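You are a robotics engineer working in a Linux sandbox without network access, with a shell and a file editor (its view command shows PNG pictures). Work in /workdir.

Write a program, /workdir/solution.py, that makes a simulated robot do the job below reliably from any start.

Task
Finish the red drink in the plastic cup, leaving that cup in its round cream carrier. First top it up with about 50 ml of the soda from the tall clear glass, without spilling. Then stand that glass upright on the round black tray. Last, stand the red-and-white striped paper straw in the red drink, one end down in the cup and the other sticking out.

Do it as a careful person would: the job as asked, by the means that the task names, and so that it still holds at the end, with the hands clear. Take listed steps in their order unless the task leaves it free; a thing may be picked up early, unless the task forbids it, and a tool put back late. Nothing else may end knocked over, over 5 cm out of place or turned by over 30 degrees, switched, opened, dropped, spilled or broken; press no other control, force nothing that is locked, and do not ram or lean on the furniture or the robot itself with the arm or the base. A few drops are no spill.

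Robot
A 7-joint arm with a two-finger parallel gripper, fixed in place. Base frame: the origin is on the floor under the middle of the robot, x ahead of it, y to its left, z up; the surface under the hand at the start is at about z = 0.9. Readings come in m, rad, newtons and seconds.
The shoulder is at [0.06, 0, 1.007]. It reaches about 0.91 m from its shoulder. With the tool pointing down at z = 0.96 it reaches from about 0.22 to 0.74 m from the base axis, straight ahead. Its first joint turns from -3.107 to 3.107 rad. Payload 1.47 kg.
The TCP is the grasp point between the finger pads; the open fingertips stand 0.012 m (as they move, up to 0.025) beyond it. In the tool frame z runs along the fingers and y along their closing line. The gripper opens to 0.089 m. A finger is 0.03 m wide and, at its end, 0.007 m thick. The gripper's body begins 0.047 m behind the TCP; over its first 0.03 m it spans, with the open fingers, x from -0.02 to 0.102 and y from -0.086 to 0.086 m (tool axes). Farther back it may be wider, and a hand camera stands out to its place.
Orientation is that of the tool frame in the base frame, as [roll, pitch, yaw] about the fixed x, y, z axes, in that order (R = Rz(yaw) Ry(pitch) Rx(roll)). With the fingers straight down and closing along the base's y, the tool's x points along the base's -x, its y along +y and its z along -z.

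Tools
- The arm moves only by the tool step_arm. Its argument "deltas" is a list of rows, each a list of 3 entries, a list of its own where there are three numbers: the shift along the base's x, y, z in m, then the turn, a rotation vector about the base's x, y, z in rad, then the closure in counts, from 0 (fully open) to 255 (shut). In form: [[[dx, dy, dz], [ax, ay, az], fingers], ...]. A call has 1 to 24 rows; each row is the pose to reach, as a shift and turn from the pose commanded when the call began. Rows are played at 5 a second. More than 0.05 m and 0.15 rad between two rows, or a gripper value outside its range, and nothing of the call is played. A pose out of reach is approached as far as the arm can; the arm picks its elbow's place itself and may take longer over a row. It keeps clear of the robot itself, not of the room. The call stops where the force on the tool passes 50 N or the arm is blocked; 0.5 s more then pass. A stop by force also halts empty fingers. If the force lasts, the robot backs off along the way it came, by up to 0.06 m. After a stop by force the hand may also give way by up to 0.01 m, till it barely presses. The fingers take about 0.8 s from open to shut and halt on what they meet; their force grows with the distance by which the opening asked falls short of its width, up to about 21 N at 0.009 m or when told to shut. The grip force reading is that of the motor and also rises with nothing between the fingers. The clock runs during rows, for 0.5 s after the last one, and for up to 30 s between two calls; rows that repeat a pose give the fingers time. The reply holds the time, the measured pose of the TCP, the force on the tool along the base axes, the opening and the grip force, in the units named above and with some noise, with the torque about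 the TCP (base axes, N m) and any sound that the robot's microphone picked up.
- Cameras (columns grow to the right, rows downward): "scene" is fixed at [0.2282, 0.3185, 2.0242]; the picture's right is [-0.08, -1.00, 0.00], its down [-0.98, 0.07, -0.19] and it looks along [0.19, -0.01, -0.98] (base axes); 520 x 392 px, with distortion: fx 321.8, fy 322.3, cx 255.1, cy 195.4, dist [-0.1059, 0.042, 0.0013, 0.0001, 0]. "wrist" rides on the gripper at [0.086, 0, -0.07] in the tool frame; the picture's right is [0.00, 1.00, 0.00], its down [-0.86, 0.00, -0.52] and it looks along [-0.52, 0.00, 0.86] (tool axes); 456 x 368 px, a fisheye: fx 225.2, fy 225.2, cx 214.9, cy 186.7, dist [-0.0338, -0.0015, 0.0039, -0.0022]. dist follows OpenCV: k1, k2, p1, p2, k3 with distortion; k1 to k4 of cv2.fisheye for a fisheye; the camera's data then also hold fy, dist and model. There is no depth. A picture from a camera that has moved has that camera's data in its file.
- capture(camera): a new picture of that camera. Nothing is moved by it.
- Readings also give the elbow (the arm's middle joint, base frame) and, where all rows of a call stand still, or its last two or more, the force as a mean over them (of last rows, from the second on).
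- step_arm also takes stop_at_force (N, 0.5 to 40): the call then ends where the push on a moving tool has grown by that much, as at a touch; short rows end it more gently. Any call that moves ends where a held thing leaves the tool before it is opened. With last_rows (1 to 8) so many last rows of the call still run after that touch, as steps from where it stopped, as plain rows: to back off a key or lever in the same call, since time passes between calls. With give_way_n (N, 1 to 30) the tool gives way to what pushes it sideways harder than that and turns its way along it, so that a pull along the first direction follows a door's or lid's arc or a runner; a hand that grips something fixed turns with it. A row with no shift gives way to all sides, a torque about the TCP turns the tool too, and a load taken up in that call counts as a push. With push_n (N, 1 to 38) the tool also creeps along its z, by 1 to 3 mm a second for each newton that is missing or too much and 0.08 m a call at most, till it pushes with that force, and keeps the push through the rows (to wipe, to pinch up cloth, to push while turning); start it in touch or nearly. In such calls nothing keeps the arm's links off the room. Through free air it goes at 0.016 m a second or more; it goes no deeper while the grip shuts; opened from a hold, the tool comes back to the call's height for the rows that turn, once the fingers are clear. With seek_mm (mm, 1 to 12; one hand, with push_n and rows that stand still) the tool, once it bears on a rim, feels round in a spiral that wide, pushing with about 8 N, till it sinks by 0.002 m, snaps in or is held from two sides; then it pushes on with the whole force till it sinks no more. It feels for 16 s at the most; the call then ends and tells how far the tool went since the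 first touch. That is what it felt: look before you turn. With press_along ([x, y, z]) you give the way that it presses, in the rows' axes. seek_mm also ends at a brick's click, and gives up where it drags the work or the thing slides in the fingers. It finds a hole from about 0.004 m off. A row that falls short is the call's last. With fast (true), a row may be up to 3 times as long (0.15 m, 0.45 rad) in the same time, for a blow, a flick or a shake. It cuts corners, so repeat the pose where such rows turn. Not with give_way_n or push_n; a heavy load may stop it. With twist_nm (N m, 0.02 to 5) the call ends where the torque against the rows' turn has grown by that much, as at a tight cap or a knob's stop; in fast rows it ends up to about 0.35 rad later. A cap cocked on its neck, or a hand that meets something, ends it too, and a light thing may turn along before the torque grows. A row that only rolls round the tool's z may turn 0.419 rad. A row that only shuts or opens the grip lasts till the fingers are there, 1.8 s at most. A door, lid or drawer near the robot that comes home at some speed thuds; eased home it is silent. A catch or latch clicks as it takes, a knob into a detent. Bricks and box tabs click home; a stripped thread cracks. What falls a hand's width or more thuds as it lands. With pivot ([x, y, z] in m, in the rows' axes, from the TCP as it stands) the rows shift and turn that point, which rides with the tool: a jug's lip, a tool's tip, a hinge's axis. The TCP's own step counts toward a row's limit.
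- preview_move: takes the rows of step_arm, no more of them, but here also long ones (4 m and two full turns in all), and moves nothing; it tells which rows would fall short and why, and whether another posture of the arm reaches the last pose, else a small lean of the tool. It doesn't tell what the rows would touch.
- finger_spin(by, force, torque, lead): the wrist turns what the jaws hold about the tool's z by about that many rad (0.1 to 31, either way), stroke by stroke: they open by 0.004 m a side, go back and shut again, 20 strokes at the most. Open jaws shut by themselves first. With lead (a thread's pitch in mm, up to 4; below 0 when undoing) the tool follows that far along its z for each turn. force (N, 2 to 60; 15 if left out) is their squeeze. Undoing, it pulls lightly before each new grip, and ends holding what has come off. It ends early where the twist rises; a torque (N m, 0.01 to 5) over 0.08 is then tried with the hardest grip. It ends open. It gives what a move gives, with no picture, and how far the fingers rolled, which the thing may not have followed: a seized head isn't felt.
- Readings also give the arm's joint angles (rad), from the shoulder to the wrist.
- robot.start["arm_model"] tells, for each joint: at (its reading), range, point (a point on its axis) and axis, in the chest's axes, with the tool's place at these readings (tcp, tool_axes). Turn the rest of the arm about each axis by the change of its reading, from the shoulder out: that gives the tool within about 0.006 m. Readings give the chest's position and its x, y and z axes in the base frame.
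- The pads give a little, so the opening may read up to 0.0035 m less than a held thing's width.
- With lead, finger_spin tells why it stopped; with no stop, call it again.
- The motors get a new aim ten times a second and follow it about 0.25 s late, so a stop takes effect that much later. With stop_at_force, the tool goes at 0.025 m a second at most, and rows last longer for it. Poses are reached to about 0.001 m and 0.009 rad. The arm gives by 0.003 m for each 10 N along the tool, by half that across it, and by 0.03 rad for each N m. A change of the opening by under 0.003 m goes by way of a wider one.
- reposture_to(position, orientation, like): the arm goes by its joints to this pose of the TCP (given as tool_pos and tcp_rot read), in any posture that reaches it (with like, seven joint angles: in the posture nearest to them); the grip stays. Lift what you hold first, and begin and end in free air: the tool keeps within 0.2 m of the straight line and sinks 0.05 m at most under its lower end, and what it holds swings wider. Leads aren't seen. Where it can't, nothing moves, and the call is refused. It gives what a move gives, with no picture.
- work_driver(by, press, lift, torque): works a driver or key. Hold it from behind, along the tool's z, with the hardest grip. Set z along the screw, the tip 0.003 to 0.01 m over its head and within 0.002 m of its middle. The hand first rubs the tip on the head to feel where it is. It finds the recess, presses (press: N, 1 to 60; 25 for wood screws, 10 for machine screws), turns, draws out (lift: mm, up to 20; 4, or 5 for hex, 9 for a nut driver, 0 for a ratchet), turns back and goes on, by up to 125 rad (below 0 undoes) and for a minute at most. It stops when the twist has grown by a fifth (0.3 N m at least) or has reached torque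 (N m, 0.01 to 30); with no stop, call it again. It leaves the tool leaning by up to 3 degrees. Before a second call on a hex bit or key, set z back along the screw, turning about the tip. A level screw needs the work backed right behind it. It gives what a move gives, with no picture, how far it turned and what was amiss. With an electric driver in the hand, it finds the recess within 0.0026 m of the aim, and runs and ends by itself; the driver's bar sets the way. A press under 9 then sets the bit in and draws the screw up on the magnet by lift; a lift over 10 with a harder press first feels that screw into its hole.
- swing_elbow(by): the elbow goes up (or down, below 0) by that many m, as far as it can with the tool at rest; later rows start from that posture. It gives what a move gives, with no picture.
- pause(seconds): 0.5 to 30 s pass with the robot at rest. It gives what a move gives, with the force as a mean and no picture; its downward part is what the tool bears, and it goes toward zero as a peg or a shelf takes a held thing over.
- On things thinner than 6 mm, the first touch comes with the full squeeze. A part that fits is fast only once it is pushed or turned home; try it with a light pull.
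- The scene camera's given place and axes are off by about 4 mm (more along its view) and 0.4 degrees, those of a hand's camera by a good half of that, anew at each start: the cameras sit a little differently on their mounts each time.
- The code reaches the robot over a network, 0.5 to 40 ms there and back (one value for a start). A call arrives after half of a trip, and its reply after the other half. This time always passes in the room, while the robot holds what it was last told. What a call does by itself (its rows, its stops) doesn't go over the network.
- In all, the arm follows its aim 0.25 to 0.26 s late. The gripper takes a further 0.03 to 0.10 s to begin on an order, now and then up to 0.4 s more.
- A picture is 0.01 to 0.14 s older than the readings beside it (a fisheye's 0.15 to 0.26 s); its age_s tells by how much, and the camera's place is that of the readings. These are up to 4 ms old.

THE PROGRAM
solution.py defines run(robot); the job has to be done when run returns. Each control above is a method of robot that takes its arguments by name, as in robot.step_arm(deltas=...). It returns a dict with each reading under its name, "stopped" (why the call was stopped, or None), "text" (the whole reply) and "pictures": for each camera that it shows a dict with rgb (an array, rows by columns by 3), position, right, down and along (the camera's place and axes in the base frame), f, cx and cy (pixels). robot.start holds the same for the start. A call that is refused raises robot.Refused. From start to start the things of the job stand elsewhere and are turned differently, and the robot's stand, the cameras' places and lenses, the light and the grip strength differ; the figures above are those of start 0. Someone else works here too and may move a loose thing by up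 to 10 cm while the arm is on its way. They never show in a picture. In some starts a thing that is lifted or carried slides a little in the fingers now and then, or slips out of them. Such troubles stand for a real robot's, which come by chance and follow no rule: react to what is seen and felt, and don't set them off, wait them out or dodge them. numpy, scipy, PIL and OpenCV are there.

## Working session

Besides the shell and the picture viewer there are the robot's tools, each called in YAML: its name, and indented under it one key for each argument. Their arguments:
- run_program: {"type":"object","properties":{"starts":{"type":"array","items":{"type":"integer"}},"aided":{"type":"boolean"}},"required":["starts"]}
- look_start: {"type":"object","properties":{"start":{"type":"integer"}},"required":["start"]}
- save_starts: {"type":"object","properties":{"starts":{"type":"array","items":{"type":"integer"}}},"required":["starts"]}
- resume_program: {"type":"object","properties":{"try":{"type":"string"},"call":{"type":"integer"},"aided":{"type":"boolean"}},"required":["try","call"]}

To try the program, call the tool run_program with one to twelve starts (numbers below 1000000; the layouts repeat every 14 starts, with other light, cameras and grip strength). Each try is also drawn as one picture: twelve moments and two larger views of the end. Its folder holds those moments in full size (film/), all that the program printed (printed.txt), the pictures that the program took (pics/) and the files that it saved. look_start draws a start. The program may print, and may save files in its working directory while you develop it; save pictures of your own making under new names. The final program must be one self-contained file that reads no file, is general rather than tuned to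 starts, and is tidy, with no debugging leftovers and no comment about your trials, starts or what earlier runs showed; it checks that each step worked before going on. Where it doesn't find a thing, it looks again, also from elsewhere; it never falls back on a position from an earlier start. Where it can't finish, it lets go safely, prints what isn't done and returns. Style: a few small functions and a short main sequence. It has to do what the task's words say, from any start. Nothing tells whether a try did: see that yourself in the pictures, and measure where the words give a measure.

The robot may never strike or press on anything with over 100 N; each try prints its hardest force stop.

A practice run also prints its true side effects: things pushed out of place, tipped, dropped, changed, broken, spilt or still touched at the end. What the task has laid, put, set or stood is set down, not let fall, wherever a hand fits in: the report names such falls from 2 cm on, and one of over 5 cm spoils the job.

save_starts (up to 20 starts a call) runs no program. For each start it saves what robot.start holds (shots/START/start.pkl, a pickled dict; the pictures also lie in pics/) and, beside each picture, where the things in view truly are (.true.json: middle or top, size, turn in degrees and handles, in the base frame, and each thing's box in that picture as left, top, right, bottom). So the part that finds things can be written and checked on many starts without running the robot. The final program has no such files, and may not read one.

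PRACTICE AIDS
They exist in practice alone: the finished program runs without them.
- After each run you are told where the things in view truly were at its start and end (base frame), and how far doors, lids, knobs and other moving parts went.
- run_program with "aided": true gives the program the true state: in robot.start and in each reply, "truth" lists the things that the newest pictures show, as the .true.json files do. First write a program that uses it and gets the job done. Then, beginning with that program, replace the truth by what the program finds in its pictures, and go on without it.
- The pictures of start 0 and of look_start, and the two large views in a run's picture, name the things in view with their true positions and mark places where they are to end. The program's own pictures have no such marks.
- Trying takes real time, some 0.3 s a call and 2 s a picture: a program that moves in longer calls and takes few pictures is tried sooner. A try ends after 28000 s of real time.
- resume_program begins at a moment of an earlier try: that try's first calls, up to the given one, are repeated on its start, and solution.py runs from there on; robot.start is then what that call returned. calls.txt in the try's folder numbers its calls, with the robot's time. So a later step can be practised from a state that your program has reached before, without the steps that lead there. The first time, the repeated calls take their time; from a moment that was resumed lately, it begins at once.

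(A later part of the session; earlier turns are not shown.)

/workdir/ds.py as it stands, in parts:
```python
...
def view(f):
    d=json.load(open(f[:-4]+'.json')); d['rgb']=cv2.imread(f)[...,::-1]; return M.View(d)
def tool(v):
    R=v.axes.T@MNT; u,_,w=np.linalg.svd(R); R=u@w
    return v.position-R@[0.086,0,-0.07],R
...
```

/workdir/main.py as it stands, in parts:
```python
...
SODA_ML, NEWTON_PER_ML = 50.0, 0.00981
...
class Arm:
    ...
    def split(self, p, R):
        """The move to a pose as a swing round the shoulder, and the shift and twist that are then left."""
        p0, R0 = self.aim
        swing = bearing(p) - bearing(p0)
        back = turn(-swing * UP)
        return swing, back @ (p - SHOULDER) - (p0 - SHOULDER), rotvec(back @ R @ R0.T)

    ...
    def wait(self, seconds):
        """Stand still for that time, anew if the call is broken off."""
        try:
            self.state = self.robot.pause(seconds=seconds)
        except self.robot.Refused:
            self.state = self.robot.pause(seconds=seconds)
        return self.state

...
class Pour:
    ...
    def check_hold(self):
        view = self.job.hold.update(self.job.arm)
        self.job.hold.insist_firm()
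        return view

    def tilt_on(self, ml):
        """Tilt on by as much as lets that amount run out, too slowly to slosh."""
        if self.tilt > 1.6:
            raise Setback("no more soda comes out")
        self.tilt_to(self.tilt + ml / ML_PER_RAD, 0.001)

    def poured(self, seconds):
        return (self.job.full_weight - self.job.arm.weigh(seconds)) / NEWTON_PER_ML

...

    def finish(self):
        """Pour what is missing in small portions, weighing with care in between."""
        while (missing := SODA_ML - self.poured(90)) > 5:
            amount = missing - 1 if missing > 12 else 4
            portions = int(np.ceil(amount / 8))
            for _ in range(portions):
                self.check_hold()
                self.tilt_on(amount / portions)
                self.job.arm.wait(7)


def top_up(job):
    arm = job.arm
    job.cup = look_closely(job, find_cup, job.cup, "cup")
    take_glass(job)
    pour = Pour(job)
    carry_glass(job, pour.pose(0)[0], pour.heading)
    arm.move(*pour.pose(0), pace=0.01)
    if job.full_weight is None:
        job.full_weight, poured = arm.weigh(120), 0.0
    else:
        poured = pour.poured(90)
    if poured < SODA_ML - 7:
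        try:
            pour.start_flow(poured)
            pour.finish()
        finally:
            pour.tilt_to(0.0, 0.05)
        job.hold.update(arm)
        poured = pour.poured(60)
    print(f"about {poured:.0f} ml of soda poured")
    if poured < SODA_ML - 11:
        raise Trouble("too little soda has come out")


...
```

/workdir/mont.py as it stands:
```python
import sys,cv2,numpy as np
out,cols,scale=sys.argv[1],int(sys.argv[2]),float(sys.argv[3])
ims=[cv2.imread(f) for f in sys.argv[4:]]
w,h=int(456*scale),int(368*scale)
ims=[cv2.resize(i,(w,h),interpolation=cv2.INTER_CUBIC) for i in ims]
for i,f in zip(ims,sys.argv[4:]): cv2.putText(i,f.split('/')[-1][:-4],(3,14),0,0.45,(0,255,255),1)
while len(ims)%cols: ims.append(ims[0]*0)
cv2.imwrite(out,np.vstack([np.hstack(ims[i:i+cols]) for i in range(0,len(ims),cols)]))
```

View /workdir/runs/028_start126/film.png

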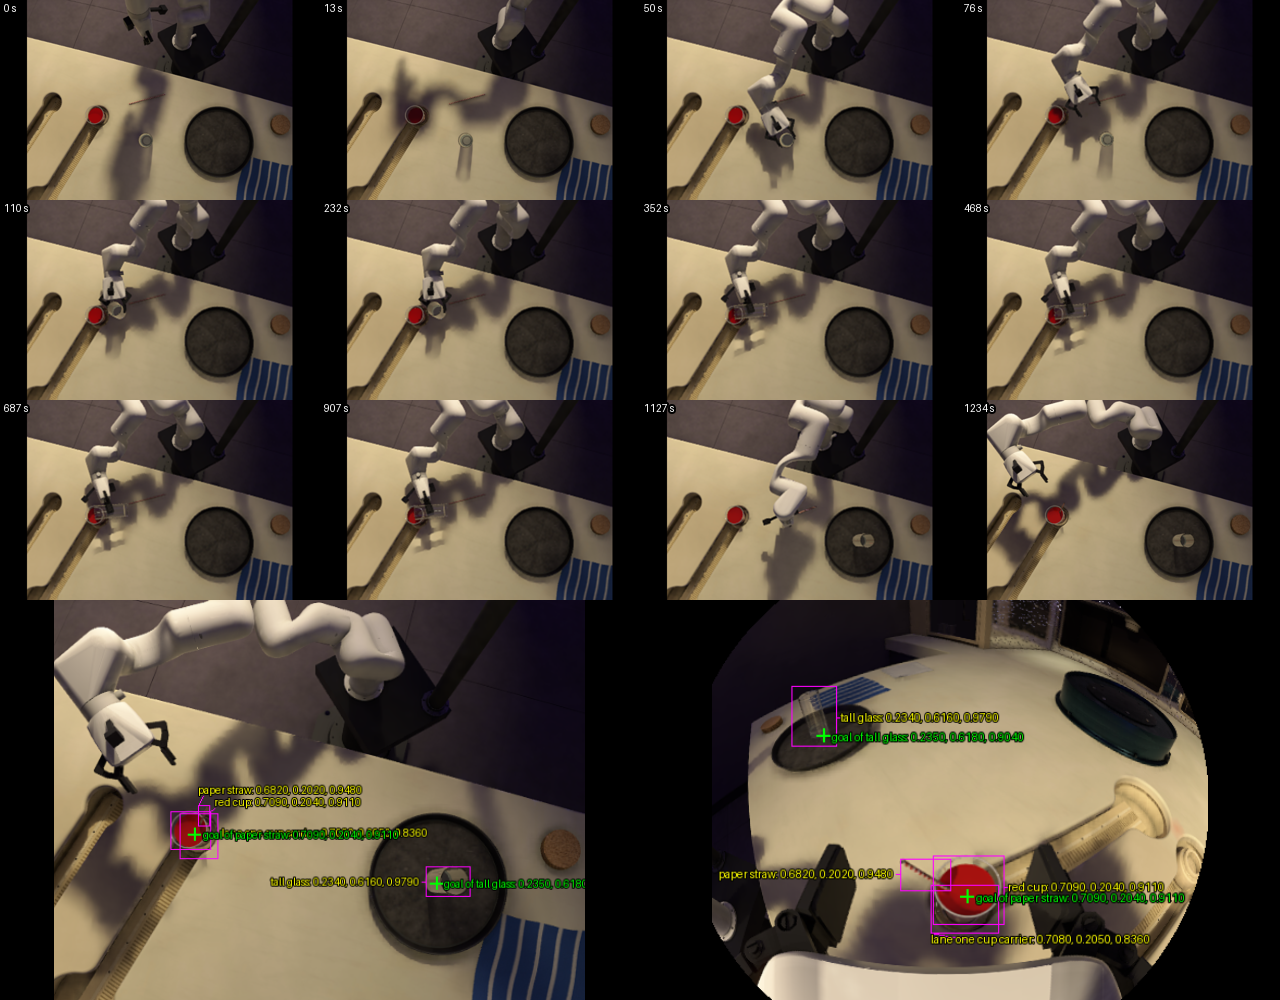

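```bash
cd /workdir; wc -l runs/028_start126/calls.txt; cut -c1-150 runs/028_start126/calls.txt | head -60
```

```text
351 runs/028_start126/calls.txt
1 1.0 s pause
2 1.0 s capture
3 6.0 s reposture_to
4 6.7 s step_arm
5 7.7 s pause
6 7.8 s capture
7 10.2 s reposture_to
8 11.7 s step_arm
9 12.7 s pause
10 12.7 s capture
11 16.6 s reposture_to
12 18.1 s step_arm
13 19.1 s pause
14 19.1 s capture
15 21.4 s reposture_to
16 22.1 s step_arm
17 24.4 s step_arm
18 25.4 s pause
19 25.4 s capture
20 26.6 s step_arm
21 27.6 s pause
22 27.6 s capture
23 28.7 s step_arm
24 29.7 s pause
25 29.7 s capture
26 30.9 s step_arm
27 31.9 s pause
28 31.9 s capture
29 33.1 s step_arm
30 34.1 s pause
31 34.1 s capture
32 36.2 s step_arm
33 38.0 s step_arm
34 39.0 s pause
35 39.0 s capture
36 41.6 s step_arm
37 42.6 s pause
38 42.6 s capture
39 44.5 s pause
40 45.9 s step_arm
41 49.8 s step_arm
42 51.1 s step_arm
43 54.5 s step_arm
44 55.5 s pause
45 55.5 s capture
46 57.6 s step_arm
47 59.7 s step_arm
48 60.6 s step_arm
49 63.1 s reposture_to
50 64.5 s step_arm
51 65.5 s pause
52 65.5 s capture
53 70.2 s step_arm
54 71.2 s pause
55 71.2 s capture
56 73.2 s reposture_to
57 74.0 s step_arm
58 76.3 s step_arm
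59 77.3 s pause
60 77.3 s capture
```

```bash
cd /workdir && cat ds.py; ls runs/028_start126/pics | head; ls runs/028_start126/pics | wc -l; cat runs/028_start126/pics/$(ls runs/028_start126/pics | grep json | sed -n 5p); awk '{printf "%s:%s:%s ", $1,$2,substr($4,1,3)} END {print ""}' runs/028_start126/calls.txt | fold -w 220 | sed -n 1,40p
```

```text
"""dev: iterate over the looks of a run: (who, View, picture path, log line, following lines)"""
import glob,json,re,cv2,numpy as np
import main as M
MNT=np.array([[0,1,0],[-0.8562,0,-0.5166],[-0.5166,0,0.8562]])
def view(f):
    d=json.load(open(f[:-4]+'.json')); d['rgb']=cv2.imread(f)[...,::-1]; return M.View(d)
def tool(v):
    R=v.axes.T@MNT; u,_,w=np.linalg.svd(R); R=u@w
    return v.position-R@[0.086,0,-0.07],R
def looks(run):
    pics=sorted(f for f in glob.glob(run+'/pics/*.png') if '/000_' not in f)
    L=open(run+'/log.txt').read().split('\n'); k=0
    for i,l in enumerate(L):
        if l.startswith(' look#'):
            m=re.search(r'(glass|straw)\[(.*?)\]t(\d+)',l)
            nxt=[]
            for x in L[i+1:]:
                if not x.startswith('    '): break
                nxt.append(x)
            yield dict(who=l.split()[2],f=pics[k],line=l,next=nxt,truth=np.array(eval('['+m[2]+']')) if m else None,tilt=int(m[3]) if m else None,
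                       p=np.array(eval(re.search(r' p(\[.*?\])',l)[1])))
            k+=1
000_scene.json
000_scene.png
000_wrist.json
000_wrist.png
002_scene.json
002_scene.png
007_wrist.json
007_wrist.png
012_scene.json
012_scene.png
144
{"position": [0.5072, 0.472, 2.0106], "right": [-0.8684, 0.4959, 0.0], "down": [0.4861, 0.8512, -0.1981], "along": [-0.0983, -0.1721, -0.9802], "f": 424.3, "cx": 255.1, "cy": 195.4, "fy": 425.0, "dist": [-0.1059, 0.042, 0.0013, 0.0001, 0], "model": "radial", "age_s": 0.118}1:1.0:pau 2:1.0:cap 3:6.0:rep 4:6.7:ste 5:7.7:pau 6:7.8:cap 7:10.2:rep 8:11.7:ste 9:12.7:pau 10:12.7:cap 11:16.6:rep 12:18.1:ste 13:19.1:pau 14:19.1:cap 15:21.4:rep 16:22.1:ste 17:24.4:ste 18:25.4:pau 19:25.4:cap 20:26.6
:ste 21:27.6:pau 22:27.6:cap 23:28.7:ste 24:29.7:pau 25:29.7:cap 26:30.9:ste 27:31.9:pau 28:31.9:cap 29:33.1:ste 30:34.1:pau 31:34.1:cap 32:36.2:ste 33:38.0:ste 34:39.0:pau 35:39.0:cap 36:41.6:ste 37:42.6:pau 38:42.6:cap
 39:44.5:pau 40:45.9:ste 41:49.8:ste 42:51.1:ste 43:54.5:ste 44:55.5:pau 45:55.5:cap 46:57.6:ste 47:59.7:ste 48:60.6:ste 49:63.1:rep 50:64.5:ste 51:65.5:pau 52:65.5:cap 53:70.2:ste 54:71.2:pau 55:71.2:cap 56:73.2:rep 57:
74.0:ste 58:76.3:ste 59:77.3:pau 60:77.3:cap 61:78.5:ste 62:79.5:pau 63:79.5:cap 64:80.6:ste 65:81.6:pau 66:81.6:cap 67:82.8:ste 68:83.8:pau 69:83.8:cap 70:85.0:ste 71:86.0:pau 72:86.0:cap 73:88.1:ste 74:89.6:ste 75:90.7
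:pau 76:90.7:cap 77:92.6:ste 78:93.6:pau 79:93.6:cap 80:95.4:pau 81:98.7:ste 82:99.7:pau 83:99.7:cap 84:103.5:ste 85:104.5:pau 86:104.5:cap 87:108.2:ste 88:109.2:pau 89:109.2:cap 90:110.2:ste 91:140.7:pau 92:171.2:pau 93
:201.8:pau 94:232.3:pau 95:233.3:pau 96:233.3:cap 97:238.3:ste 98:239.3:pau 99:239.3:cap 100:245.0:ste 101:250.4:ste 102:252.5:ste 103:253.5:pau 104:253.5:cap 105:266.4:pau 106:268.0:ste 107:280.5:pau 108:282.0:ste 109:2
94.5:pau 110:296.0:ste 111:308.5:pau 112:310.0:ste 113:311.0:pau 114:311.0:cap 115:323.9:pau 116:325.5:ste 117:338.0:pau 118:339.6:ste 119:352.1:pau 120:353.7:ste 121:366.2:pau 122:367.7:ste 123:368.7:pau 124:368.7:cap 1
25:381.7:pau 126:383.2:ste 127:395.7:pau 128:397.2:ste 129:409.8:pau 130:411.3:ste 131:423.8:pau 132:425.3:ste 133:426.3:pau 134:426.3:cap 135:439.5:pau 136:441.0:ste 137:453.5:pau 138:455.0:ste 139:467.5:pau 140:469.0:s
te 141:481.5:pau 142:483.0:ste 143:484.0:pau 144:484.0:cap 145:497.1:pau 146:498.6:ste 147:511.1:pau 148:512.6:ste 149:525.1:pau 150:526.6:ste 151:539.1:pau 152:559.6:pau 153:590.1:pau 154:620.6:pau 155:651.1:pau 156:652
.1:pau 157:652.2:cap 158:655.8:ste 159:663.3:pau 160:664.3:pau 161:664.3:cap 162:667.9:ste 163:675.4:pau 164:676.4:pau 165:676.4:cap 166:679.9:ste 167:687.4:pau 168:688.4:pau 169:688.4:cap 170:691.9:ste 171:699.4:pau 172
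:729.9:pau 173:760.4:pau 174:790.9:pau 175:791.9:pau 176:791.9:cap 177:795.4:ste 178:802.9:pau 179:803.9:pau 180:803.9:cap 181:807.5:ste 182:815.0:pau 183:845.5:pau 184:876.0:pau 185:906.5:pau 186:911.9:ste 187:913.2:ste
 188:914.2:pau 189:914.2:cap 190:945.1:pau 191:975.6:pau 192:976.6:pau 193:976.7:cap 194:980.3:ste 195:981.3:pau 196:981.3:cap 197:985.5:ste 198:986.5:pau 199:986.5:cap 200:990.5:ste 201:991.6:pau 202:991.6:cap 203:995.5
:ste 204:996.6:pau 205:996.6:cap 206:997.9:ste 207:998.9:pau 208:998.9:cap 209:1003.1:ste 210:1004.1:pau 211:1004.1:cap 212:1008.3:ste 213:1009.3:pau 214:1009.3:cap 215:1013.6:ste 216:1014.6:pau 217:1014.6:cap 218:1016.1
:pau 219:1016.2:cap 220:1018.0:ste 221:1022.0:ste 222:1023.3:ste 223:1026.6:ste 224:1027.6:pau 225:1027.6:cap 226:1031.1:ste 227:1032.9:rep 228:1033.6:ste 229:1034.6:pau 230:1034.6:cap 231:1037.2:rep 232:1037.9:ste 233:1
038.9:pau 234:1038.9:cap 235:1040.8:ste 236:1044.0:rep 237:1044.7:ste 238:1048.0:ste 239:1049.0:pau 240:1049.0:cap 241:1050.1:ste 242:1055.4:ste 243:1059.5:ste 244:1060.2:ste 245:1061.6:ste 246:1063.5:ste 247:1064.5:pau 
248:1064.5:cap 249:1066.7:ste 250:1070.2:ste 251:1074.0:ste 252:1075.0:pau 253:1075.0:cap 254:1078.9:ste 255:1079.9:pau 256:1079.9:cap 257:1081.5:ste 258:1083.4:ste 259:1084.9:ste 260:1087.4:rep 261:1088.1:ste 262:1089.1
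:pau 263:1089.1:cap 264:1090.4:ste 265:1092.0:rep 266:1092.7:ste 267:1094.4:ste 268:1095.4:pau 269:1095.4:cap 270:1097.4:ste 271:1099.6:rep 272:1100.3:ste 273:1101.3:pau 274:1101.3:cap 275:1103.4:ste 276:1106.5:rep 277:1
107.2:ste 278:1110.5:ste 279:1111.5:pau 280:1111.6:cap 281:1112.5:ste 282:1117.8:ste 283:1122.0:ste 284:1122.7:ste 285:1124.0:ste 286:1126.0:ste 287:1127.0:pau 288:1127.0:cap 289:1128.6:ste 290:1131.0:ste 291:1132.4:ste 
292:1134.9:ste 293:1136.4:ste 294:1138.7:rep 295:1139.4:ste 296:1140.4:pau 297:1140.4:cap 298:1141.6:ste 299:1143.1:rep 300:1143.8:ste 301:1145.7:ste 302:1146.7:pau 303:1146.7:cap 304:1148.6:ste 305:1150.7:rep 306:1151.4
:ste 307:1152.4:pau 308:1152.4:cap 309:1154.6:ste 310:1155.6:pau 311:1155.7:cap 312:1157.5:ste 313:1160.4:rep 314:1161.1:ste 315:1164.4:ste 316:1165.5:pau 317:1165.5:cap 318:1166.3:ste 319:1171.6:ste 320:1175.9:ste 321:1
176.6:ste 322:1177.9:ste 323:1179.8:ste 324:1180.8:pau 325:1180.8:cap 326:1182.3:ste 327:1185.6:ste 328:1189.1:ste 329:1190.2:pau 330:1190.2:cap 331:1194.0:ste 332:1195.0:pau 333:1195.0:cap 334:1200.5:ste 335:1201.2:ste 
336:1202.2:pau 337:1202.2:cap 338:1207.0:ste 339:1209.9:ste 340:1215.0:ste 341:1219.1:ste 342:1220.4:ste 343:1222.5:ste 344:1225.2:ste 345:1226.8:ste 346:1228.2:rep 347:1228.9:ste 348:1230.6:ste 349:1231.6:pau 350:1231.6
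:cap 351:1233.6:ste 
```

```bash
cd /workdir && cat > t34.py <<'E'
import glob,sys,numpy as np,ds,json
from main import *
for run in sorted(glob.glob(sys.argv[1])):
    calls=[l.split() for l in open(run+'/calls.txt')]
    caps=[i for i,c in enumerate(calls) if c[3]=='capture']
    pics=sorted(f for f in glob.glob(run+'/pics/*.png') if '/000_' not in f)
    pics.sort(key=lambda f:int(f.split('/')[-1].split('_')[0]))
    t=[float(c[1]) for c in calls]
    ev={}
    for i,f in zip(caps,pics):
        if 'wrist' not in f: continue
        p,R=ds.tool(ds.view(f))
        tilt=np.degrees(np.arcsin(abs(R[2,1])))
        if tilt>50 and p[2]<1.06: ev[i]=f"[{tilt:.1f}#{f.split('/')[-1][:3]}]"
    out=[];k=0
    lo,hi=min(ev),max(ev)
    i=lo
    while i<hi+14:
        d=t[i]-t[i-1]
        if i in ev: out.append(ev[i])
        elif calls[i][3]=='pause' and d>25: out.append('W')
        elif calls[i][3]=='pause' and d>18: out.append('w20')
        elif calls[i][3]=='pause' and d>11: out.append('.')
        elif calls[i][3]=='step_arm' and d>2: out.append(f's{d:.1f}')
        i+=1
    print(run[-3:],len(caps),len(pics),open(run+'/printed.txt').read().split('about ')[1][:5],' '.join(out))
E
python t34.py 'runs/028_*'
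```

```text
124 63 63 49 ml [55.0#066] s5.8 s5.4 [70.6#072] . . . . [71.7#086] . . . . [72.4#099] . . . . [73.5#111] . . . . [74.2#123] . w20 . w20 W W W [74.6#138] s3.7 [75.3#142] s4.0 [76.0#146] s3.9 [76.7#151] s3.8 [77.8#155] s3.9 W W W [78.5#164] s2.5 W W W s5.4 W W
125 46 46 49 ml [54.6#066] s5.6 s5.3 [70.2#072] . . . . [71.3#086] . . . . [72.3#099] . . . . [73.0#111] . . . . [74.1#123] . . . w20 . [74.8#137] . w20 . w20 W W W [75.2#151] s3.6 [76.0#155] s3.5 [76.7#159] s3.6 [77.4#164] s3.5 [78.2#168] s3.4 W W W s5.3 W W
126 70 70 65 ml [55.0#121] s5.7 s5.4 s2.1 [70.9#127] . . . . [71.6#140] . . . . [72.6#152] . . . . [73.7#164] . . . . [74.7#176] . . . . w20 W W W [75.4#194] s3.6 [76.1#198] s3.6 [76.8#202] s3.5 [77.6#207] s3.5 W W W [78.3#216] s3.5 [79.0#220] s3.6 W W W s5.4 W W
127 47 47 48 ml [55.3#066] s5.9 s5.3 s2.2 [71.1#072] . . . . [71.9#086] . . . . [72.7#099] . . . . [73.5#111] . . . . w20 [74.8#125] . w20 W W W [74.8#136] s3.6 [75.2#140] s3.7 [76.0#144] s3.7 [76.8#149] s3.6 [77.3#153] s3.5 W W W [78.2#162] s2.6 W W W [78.7#171] s2.4 W W W s5.3 W W
128 57 57 52 ml [55.0#067] s5.7 s5.4 [70.5#073] . . . . [71.6#087] . . . . [72.8#100] . . . . [73.7#112] . . . w20 . w20 [74.7#128] . . . . w20 W W W [75.5#145] s3.7 [75.8#150] s3.5 [76.5#154] s3.5 [77.3#158] s3.6 W W W [77.9#168] s2.2 s2.1 W W W s5.4 W W
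129 46 46 50 ml [55.0#071] s5.7 s5.3 s2.1 [70.7#077] . . . . [71.5#091] . . . . [72.7#104] . . . . [73.8#116] . . . w20 . w20 W W W [74.2#137] s3.8 [75.3#141] s3.7 [76.0#145] s3.9 [76.8#150] s3.8 [77.5#154] s3.8 W W W [78.4#163] s2.5 W W W s5.3 W W
130 47 47 54 ml [54.5#067] s5.7 s5.3 [70.2#073] . . . . [71.1#087] . . . . [72.5#100] . . . . [73.3#112] . . . . w20 [74.4#126] . w20 W W W [74.4#137] s3.8 [75.2#141] s3.7 [75.7#145] s3.7 [76.6#150] s3.7 [77.1#154] s3.8 W W W [78.0#163] s3.2 [78.5#167] s3.3 W W W s5.5 W W
131 80 80 47 ml [55.0#066] s5.7 s5.3 [70.3#072] . . . . [71.6#086] . . . . [72.5#099] . . . w20 . [73.3#113] . w20 . . . w20 W W W [74.1#134] s3.6 [74.6#138] s3.6 [75.5#142] s3.7 [76.3#147] s3.6 [77.1#151] s3.7 W W W [77.6#160] s2.6 W W W s5.4 W W
132 46 46 44 ml [54.6#070] s5.6 s5.3 [70.3#076] . . . . [71.5#090] . . . . [72.4#103] . . . . [73.3#115] . . . . w20 [74.1#129] . . . w20 W W W [74.6#145] s4.1 [75.4#149] s4.1 [76.5#153] s4.1 [77.3#158] s3.9 W W W [77.9#167] s2.5 W W W s5.4 W W
133 43 43 44 ml [54.8#059] s5.8 s5.3 [70.3#065] . . . . [71.3#079] . . . . [72.4#092] . . . . [73.1#104] . . . . [74.1#116] . w20 . . . w20 W W W [74.9#136] s3.7 [75.6#140] s3.7 [76.3#144] s3.5 [77.1#149] s3.6 W W W s5.3 W W
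134 50 50 42 ml [54.7#067] s5.6 s5.3 s2.1 [70.8#073] . . . . [71.9#087] . . . . [72.6#100] . . . . [73.5#112] . . . w20 . [74.7#126] . . . w20 W W W [75.1#142] s3.5 [75.5#146] s3.5 [76.3#150] s3.6 [77.0#155] s3.7 W W W s5.4 W W
135 46 46 49 ml [54.8#071] s5.7 s5.5 s2.2 [70.5#077] . . . . [71.8#091] . . . . [72.7#104] . . . . [73.5#116] . . . . [74.4#128] . . . . [75.2#140] . w20 W W W [75.2#151] s3.9 [76.0#155] s3.9 [76.9#159] s3.9 [77.7#164] s3.9 W W W s5.4 W W
```

```bash
cd /workdir && ls runs/028_start126/pics/*.png | sed -n 10,18p; python mont.py /tmp/m126.png 3 1 $(ls runs/028_start126/pics/*wrist.png | sed -n 9,11p) runs/028_start126/pics/194_wrist.png runs/028_start126/pics/216_wrist.png runs/028_start126/pics/220_wrist.png
```

```text
runs/028_start126/pics/033_wrist.png
runs/028_start126/pics/036_wrist.png
runs/028_start126/pics/041_wrist.png
runs/028_start126/pics/045_wrist.png
runs/028_start126/pics/054_wrist.png
runs/028_start126/pics/062_wrist.png
runs/028_start126/pics/066_wrist.png
runs/028_start126/pics/072_wrist.png
runs/028_start126/pics/075_wrist.png
```

View /tmp/m126.png

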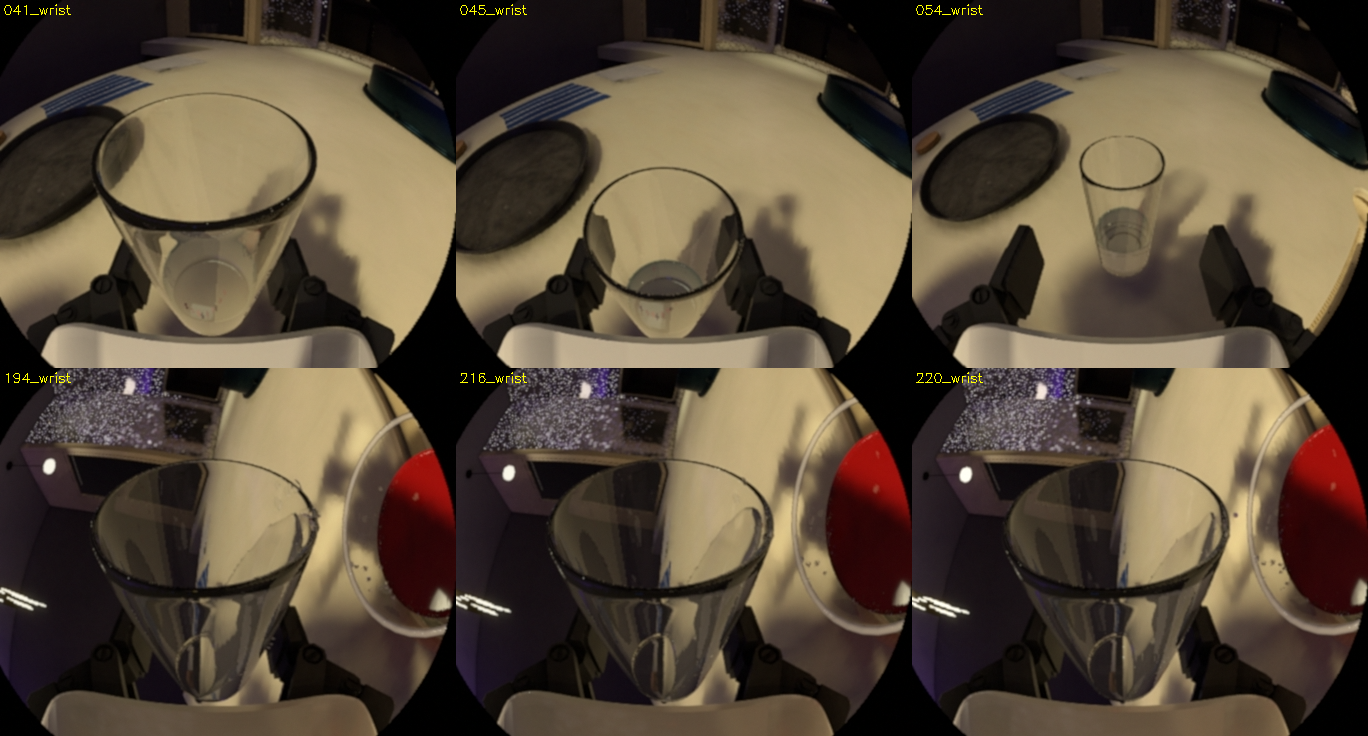

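```bash
cd /workdir && python - <<'E'
s=open('main.py').read()
old=s[s.index('    def finish(self):'):s.index('def top_up(job):')]
new='''    def add(self, ml):
        portions = int(np.ceil(ml / 8))
        for _ in range(portions):
            self.check_hold()
            self.tilt_on(ml / portions)
            self.job.arm.wait(7)

    def finish(self):
        """Pour what is missing; as soda held back at the lip comes in a gulp, weigh after each further drop."""
        missing = SODA_ML - self.poured(90)
        if missing > 15:
            self.add(missing - 1)
        while SODA_ML - self.poured(90) > 5:
            self.add(4)


'''
open('main.py','w').write(s.replace(old,new))
E
diff main_v6.py main.py; python -c "import main" && cp main.py solution.py && cp main.py main_v7.py
```

```text
751a752,758
>     def add(self, ml):
>         portions = int(np.ceil(ml / 8))
>         for _ in range(portions):
>             self.check_hold()
>             self.tilt_on(ml / portions)
>             self.job.arm.wait(7)
> 
753,760c760,765
<         """Pour what is missing in small portions, weighing with care in between."""
<         while (missing := SODA_ML - self.poured(90)) > 5:
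<             amount = missing - 1 if missing > 12 else 4
<             portions = int(np.ceil(amount / 8))
<             for _ in range(portions):
<                 self.check_hold()
<                 self.tilt_on(amount / portions)
<                 self.job.arm.wait(7)
---
>         """Pour what is missing; as soda held back at the lip comes in a gulp, weigh after each further drop."""
>         missing = SODA_ML - self.poured(90)
>         if missing > 15:
>             self.add(missing - 1)
>         while SODA_ML - self.poured(90) > 5:
>             self.add(4)
```

```bash
cd /workdir && python - <<'E'
s=open('main.py').read()
s=s.replace('"""Pour what is missing; as soda held back at the lip comes in a gulp, weigh after each further drop."""',
            '"""Pour what is missing, the last of it in weighed sips, as soda held back at the lip comes in a gulp."""')
s=s.replace('''    def add(self, ml):
        portions''','''    def add(self, ml):
        """Pour that amount in small portions, letting each run out."""
        portions''')
s=s.replace('''    print(f"about {poured:.0f} ml of soda poured")
''','''    print(f"about {poured:.0f} ml of soda poured" + (", which is too much" if poured > SODA_ML + 11 else ""))
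''')
open('main.py','w').write(s)
E
diff main_v6.py main.py; awk 'length>120' main.py; python -m pyflakes main.py 2>/dev/null; python -c "import main" && cp main.py solution.py && cp main.py main_v7.py
```

```text
751a752,759
>     def add(self, ml):
>         """Pour that amount in small portions, letting each run out."""
>         portions = int(np.ceil(ml / 8))
>         for _ in range(portions):
>             self.check_hold()
>             self.tilt_on(ml / portions)
>             self.job.arm.wait(7)
> 
753,760c761,766
<         """Pour what is missing in small portions, weighing with care in between."""
<         while (missing := SODA_ML - self.poured(90)) > 5:
<             amount = missing - 1 if missing > 12 else 4
<             portions = int(np.ceil(amount / 8))
<             for _ in range(portions):
<                 self.check_hold()
<                 self.tilt_on(amount / portions)
<                 self.job.arm.wait(7)
---
>         """Pour what is missing, the last of it in weighed sips, as soda held back at the lip comes in a gulp."""
>         missing = SODA_ML - self.poured(90)
>         if missing > 15:
>             self.add(missing - 1)
>         while SODA_ML - self.poured(90) > 5:
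>             self.add(4)
782c788
<     print(f"about {poured:.0f} ml of soda poured")
---
>     print(f"about {poured:.0f} ml of soda poured" + (", which is too much" if poured > SODA_ML + 11 else ""))
```

run_program:
  starts: [136,137,138,139,140,141,142,143,144,145,146,147]

```text
start 136: the program ran to its end; ended at 1152 s after 282 calls; force stops 0; side effects: none; picture: runs/029_start136/film.png
truly, at the start (base frame, m): tall glass middle [0.411, -0.268, 0.975], turned 163.0 degrees; red cup middle [0.545, -0.458, 0.911], turned -89.0 degrees; tray top [0.675, 0.162, 0.905], turned 160.0 degrees; paper straw middle [0.292, -0.11, 0.903], turned 59.0 degrees
truly, at the end (base frame, m): tall glass middle [0.684, 0.161, 0.98], turned -142.0 degrees; red cup middle [0.545, -0.458, 0.911], turned -89.0 degrees; tray top [0.675, 0.162, 0.905], turned 160.0 degrees; paper straw middle [0.531, -0.435, 0.948], turned 127.0 degrees; lane one cup carrier middle [0.545, -0.456, 0.836], slid to 0.587 (shut 0.0, open 0.587)
truly, parts that move: lane one cup carrier slides from 0 (shut) to 587 (open) mm: 587 at the start, 587 to 587 on the way, 587 at the end; lane one key slides from 0 (shut) to 4 (open) mm: -0 at the start, -0 to -0 on the way, -0 at the end
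about 50 ml of soda poured
straw_to_cup: the straw has been moved
straw_to_cup: the straw does not sit square in the fingers
done

start 137: the program ran to its end; ended at 1065 s after 242 calls; force stops 0; side effects: none; picture: runs/029_start137/film.png
truly, at the start (base frame, m): tall glass middle [0.666, 0.385, 0.975], turned 16.0 degrees; red cup middle [0.708, 0.134, 0.911], turned 157.0 degrees; tray top [0.136, 0.447, 0.904], turned 130.0 degrees; paper straw middle [0.327, 0.198, 0.903], turned 95.0 degrees
truly, at the end (base frame, m): tall glass middle [0.136, 0.446, 0.979], turned 71.0 degrees; red cup middle [0.708, 0.134, 0.911], turned 157.0 degrees; tray top [0.136, 0.447, 0.904], turned 130.0 degrees; paper straw middle [0.681, 0.134, 0.947], turned -176.0 degrees; lane one cup carrier middle [0.708, 0.134, 0.836], slid to 0.587 (shut 0.0, open 0.587)
truly, parts that move: lane one cup carrier slides from 0 (shut) to 587 (open) mm: 587 at the start, 587 to 587 on the way, 587 at the end
about 48 ml of soda poured
straw_to_cup: the straw has been moved
done

start 138: the program ran to its end; ended at 1333 s after 359 calls; force stops 0; side effects: none; picture: runs/029_start138/film.png
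truly, at the start (base frame, m): tall glass middle [0.428, 0.255, 0.975], turned -88.0 degrees; red cup middle [0.709, 0.133, 0.911], turned -44.0 degrees; tray top [0.259, 0.687, 0.905], turned 51.0 degrees; paper straw middle [0.461, 0.177, 0.903], turned -132.0 degrees
truly, at the end (base frame, m): tall glass middle [0.264, 0.696, 0.98], turned -56.0 degrees; red cup middle [0.709, 0.133, 0.911], turned -44.0 degrees; tray top [0.259, 0.687, 0.905], turned 51.0 degrees; paper straw middle [0.682, 0.132, 0.948], turned 2.0 degrees; lane one cup carrier middle [0.708, 0.134, 0.836], slid to 0.587 (shut 0.0, open 0.587)
truly, parts that move: lane one cup carrier slides from 0 (shut) to 587 (open) mm: 587 at the start, 587 to 587 on the way, 587 at the end
about 52 ml of soda poured
straw_to_cup: the straw is not in the fingers
straw_to_cup: the arm stopped: stopped in row 4: the held thing left the tool; the commanded pose is now the measured one
straw_to_cup: the straw is not in the fingers
done

start 139: the program ran to its end; ended at 980 s after 253 calls; force stops 0; side effects: none; picture: runs/029_start139/film.png
truly, at the start (base frame, m): tall glass middle [0.538, 0.387, 0.975], turned -94.0 degrees; red cup middle [0.709, 0.133, 0.911], turned -44.0 degrees; tray top [0.146, 0.465, 0.904], turned 36.0 degrees; paper straw middle [0.389, 0.255, 0.903], turned 56.0 degrees; round tray middle [0.146, 0.465, 0.912], turned 36.0 degrees
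truly, at the end (base frame, m): tall glass middle [0.145, 0.465, 0.979], turned -51.0 degrees; red cup middle [0.709, 0.133, 0.911], turned -44.0 degrees; tray top [0.146, 0.465, 0.904], turned 36.0 degrees; paper straw middle [0.683, 0.133, 0.948], turned -178.0 degrees; lane one cup carrier middle [0.708, 0.134, 0.836], slid to 0.587 (shut 0.0, open 0.587)
truly, parts that move: lane one cup carrier slides from 0 (shut) to 587 (open) mm: 587 at the start, 587 to 587 on the way, 587 at the end
about 47 ml of soda poured
straw_to_cup: the straw is not in the fingers
done

start 140: the program ran to its end; ended at 1411 s after 444 calls; force stops 0; side effects: none; picture: runs/029_start140/film.png
truly, at the start (base frame, m): tall glass middle [0.546, 0.437, 0.975], turned -32.0 degrees; red cup middle [0.709, 0.204, 0.911], turned -44.0 degrees; tray top [0.235, 0.618, 0.905], turned 147.0 degrees; paper straw middle [0.443, 0.25, 0.903], turned 166.0 degrees
truly, at the end (base frame, m): tall glass middle [0.227, 0.63, 0.979], turned -2.0 degrees; red cup middle [0.709, 0.204, 0.911], turned -44.0 degrees; tray top [0.234, 0.618, 0.904], turned 147.0 degrees; paper straw middle [0.682, 0.201, 0.948], turned 8.0 degrees; lane one cup carrier middle [0.708, 0.205, 0.836], slid to 0.587 (shut 0.0, open 0.587)
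truly, parts that move: lane one cup carrier slides from 0 (shut) to 587 (open) mm: 587 at the start, 587 to 587 on the way, 587 at the end
about 51 ml of soda poured
straw_to_cup: the arm stopped: stopped in row 4: the held thing left the tool; the commanded pose is now the measured one
straw_to_cup: the arm stopped: stopped in row 2: the held thing left the tool; the commanded pose is now the measured one
straw_to_cup: the arm stopped: stopped in row 11: the held thing left the tool; the commanded pose is now the measured one
straw_to_cup: the arm stopped: stopped in row 7: the held thing left the tool; the commanded pose is now the measured one
straw_to_cup: the arm stopped: stopped in row 3: the held thing left the tool; the commanded pose is now the measured one
straw_to_cup: the arm stopped: stopped in row 7: the held thing left the tool; the commanded pose is now the measured one
done

start 141: the program ran to its end; ended at 989 s after 222 calls; force stops 0; side effects: none; picture: runs/029_start141/film.png
truly, at the start (base frame, m): tall glass middle [0.585, 0.462, 0.975], turned -157.0 degrees; red cup middle [0.709, 0.203, 0.911], turned -44.0 degrees; tray top [0.356, 0.665, 0.904], turned -47.0 degrees; paper straw middle [0.241, 0.356, 0.903], turned -27.0 degrees
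truly, at the end (base frame, m): tall glass middle [0.359, 0.668, 0.979], turned -134.0 degrees; red cup middle [0.709, 0.203, 0.911], turned -44.0 degrees; tray top [0.356, 0.665, 0.904], turned -47.0 degrees; paper straw middle [0.682, 0.202, 0.948], turned -172.0 degrees; lane one cup carrier middle [0.708, 0.204, 0.836], slid to 0.587 (shut 0.0, open 0.587)
truly, parts that move: lane one cup carrier slides from 0 (shut) to 587 (open) mm: 587 at the start, 587 to 587 on the way, 587 at the end
about 49 ml of soda poured
done

start 142: the program ran to its end; ended at 1181 s after 249 calls; force stops 0; side effects: none; picture: runs/029_start142/film.png
truly, at the start (base frame, m): tall glass middle [0.419, 0.393, 0.975], turned 8.0 degrees; red cup middle [0.674, 0.168, 0.911], turned -44.0 degrees; tray top [0.268, 0.659, 0.905], turned 32.0 degrees; paper straw middle [0.253, 0.344, 0.903], turned -46.0 degrees
truly, at the end (base frame, m): tall glass middle [0.27, 0.647, 0.979], turned 44.0 degrees; red cup middle [0.674, 0.168, 0.911], turned -44.0 degrees; tray top [0.268, 0.659, 0.904], turned 32.0 degrees; paper straw middle [0.647, 0.169, 0.948], turned 5.0 degrees; lane one cup carrier middle [0.672, 0.169, 0.836], slid to 0.587 (shut 0.0, open 0.587)
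truly, parts that move: lane one cup carrier slides from 0 (shut) to 587 (open) mm: 587 at the start, 587 to 587 on the way, 587 at the end
about 50 ml of soda poured
straw_to_cup: the straw has been moved
done

start 143: the program ran to its end; ended at 1136 s after 276 calls; force stops 0; side effects: none; picture: runs/029_start143/film.png
truly, at the start (base frame, m): tall glass middle [0.71, 0.459, 0.975], turned -79.0 degrees; red cup middle [0.709, 0.133, 0.911], turned -44.0 degrees; tray top [0.255, 0.582, 0.905], turned 37.0 degrees; paper straw middle [0.502, 0.248, 0.903], turned 128.0 degrees
truly, at the end (base frame, m): tall glass middle [0.263, 0.577, 0.98], turned -40.0 degrees; red cup middle [0.709, 0.133, 0.911], turned -44.0 degrees; tray top [0.255, 0.582, 0.905], turned 37.0 degrees; paper straw middle [0.683, 0.133, 0.948], turned -179.0 degrees; lane one cup carrier middle [0.708, 0.134, 0.836], slid to 0.587 (shut 0.0, open 0.587)
truly, parts that move: lane one cup carrier slides from 0 (shut) to 587 (open) mm: 587 at the start, 587 to 587 on the way, 587 at the end
about 48 ml of soda poured
straw_to_cup: the straw has been moved
straw_to_cup: the straw is not in the fingers
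done

start 144: the program ran to its end; ended at 1217 s after 230 calls; force stops 0; side effects: none; picture: runs/029_start144/film.png
truly, at the start (base frame, m): tall glass middle [0.45, -0.096, 0.975], turned 94.0 degrees; red cup middle [0.545, -0.408, 0.911], turned -89.0 degrees; tray top [0.502, 0.219, 0.904], turned -83.0 degrees; paper straw middle [0.325, -0.093, 0.903], turned -128.0 degrees; lane one key middle [0.209, -0.406, 0.844], slid to -0.0 (shut 0.0, open 0.004)
truly, at the end (base frame, m): tall glass middle [0.507, 0.209, 0.979], turned 133.0 degrees; red cup middle [0.545, -0.408, 0.911], turned -89.0 degrees; tray top [0.502, 0.219, 0.904], turned -83.0 degrees; paper straw middle [0.531, -0.385, 0.948], turned -51.0 degrees; lane one cup carrier middle [0.545, -0.406, 0.836], slid to 0.587 (shut 0.0, open 0.587)
truly, parts that move: lane one key slides from 0 (shut) to 4 (open) mm: -0 at the start, -0 to -0 on the way, -0 at the end; lane one cup carrier slides from 0 (shut) to 587 (open) mm: 587 at the start, 587 to 587 on the way, 587 at the end
about 51 ml of soda poured
done

start 145: the program ran to its end; ended at 957 s after 223 calls; force stops 0; side effects: none; picture: runs/029_start145/film.png
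truly, at the start (base frame, m): tall glass middle [0.525, -0.122, 0.975], turned 9.0 degrees; red cup middle [0.545, -0.408, 0.911], turned -89.0 degrees; tray top [0.379, 0.229, 0.904], turned -93.0 degrees; paper straw middle [0.311, -0.178, 0.903], turned 46.0 degrees; round tray middle [0.379, 0.229, 0.912], turned -93.0 degrees
truly, at the end (base frame, m): tall glass middle [0.387, 0.232, 0.979], turned 61.0 degrees; red cup middle [0.545, -0.408, 0.911], turned -89.0 degrees; tray top [0.379, 0.229, 0.904], turned -93.0 degrees; paper straw middle [0.531, -0.386, 0.948], turned 129.0 degrees; lane one cup carrier middle [0.545, -0.406, 0.836], slid to 0.587 (shut 0.0, open 0.587)
truly, parts that move: lane one cup carrier slides from 0 (shut) to 587 (open) mm: 587 at the start, 587 to 587 on the way, 587 at the end; lane one key slides from 0 (shut) to 4 (open) mm: -0 at the start, -0 to -0 on the way, -0 at the end
about 46 ml of soda poured
done

start 146: the program ran to its end; ended at 1128 s after 228 calls; force stops 0; side effects: none; picture: runs/029_start146/film.png
truly, at the start (base frame, m): tall glass middle [0.729, 0.415, 0.975], turned 23.0 degrees; red cup middle [0.744, 0.097, 0.911], turned -44.0 degrees; tray top [0.447, 0.498, 0.904], turned -44.0 degrees; paper straw middle [0.345, 0.129, 0.903], turned 125.0 degrees
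truly, at the end (base frame, m): tall glass middle [0.449, 0.508, 0.979], turned 46.0 degrees; red cup middle [0.744, 0.097, 0.911], turned -44.0 degrees; tray top [0.447, 0.498, 0.904], turned -44.0 degrees; paper straw middle [0.718, 0.1, 0.948], turned -6.0 degrees; lane one cup carrier middle [0.743, 0.098, 0.836], slid to 0.587 (shut 0.0, open 0.587)
truly, parts that move: lane one cup carrier slides from 0 (shut) to 587 (open) mm: 587 at the start, 587 to 587 on the way, 587 at the end
about 56 ml of soda poured
done

start 147: the program ran to its end; ended at 1079 s after 278 calls; force stops 0; side effects: none; picture: runs/029_start147/film.png
truly, at the start (base frame, m): tall glass middle [0.595, 0.217, 0.975], turned 1.0 degrees; red cup middle [0.744, 0.098, 0.911], turned -44.0 degrees; tray top [0.295, 0.575, 0.905], turned 49.0 degrees; paper straw middle [0.41, 0.243, 0.903], turned -29.0 degrees; round tray middle [0.295, 0.575, 0.913], turned 49.0 degrees
truly, at the end (base frame, m): tall glass middle [0.288, 0.584, 0.98], turned 48.0 degrees; red cup middle [0.744, 0.098, 0.911], turned -44.0 degrees; tray top [0.295, 0.575, 0.905], turned 49.0 degrees; paper straw middle [0.747, 0.246, 0.903], turned 91.0 degrees; lane one cup carrier middle [0.743, 0.099, 0.836], slid to 0.587 (shut 0.0, open 0.587)
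truly, parts that move: lane one cup carrier slides from 0 (shut) to 587 (open) mm: 587 at the start, 587 to 587 on the way, 587 at the end
about 50 ml of soda poured
straw_to_cup: the arm stopped: stopped in row 7: the held thing left the tool; the commanded pose is now the measured one
straw_to_cup: there is no room for the hand at the straw
straw_to_cup: there is no room for the hand at the straw
straw_to_cup: there is no room for the hand at the straw
straw_to_cup: there is no room for the hand at the straw
not done: stand the straw in the drink
```

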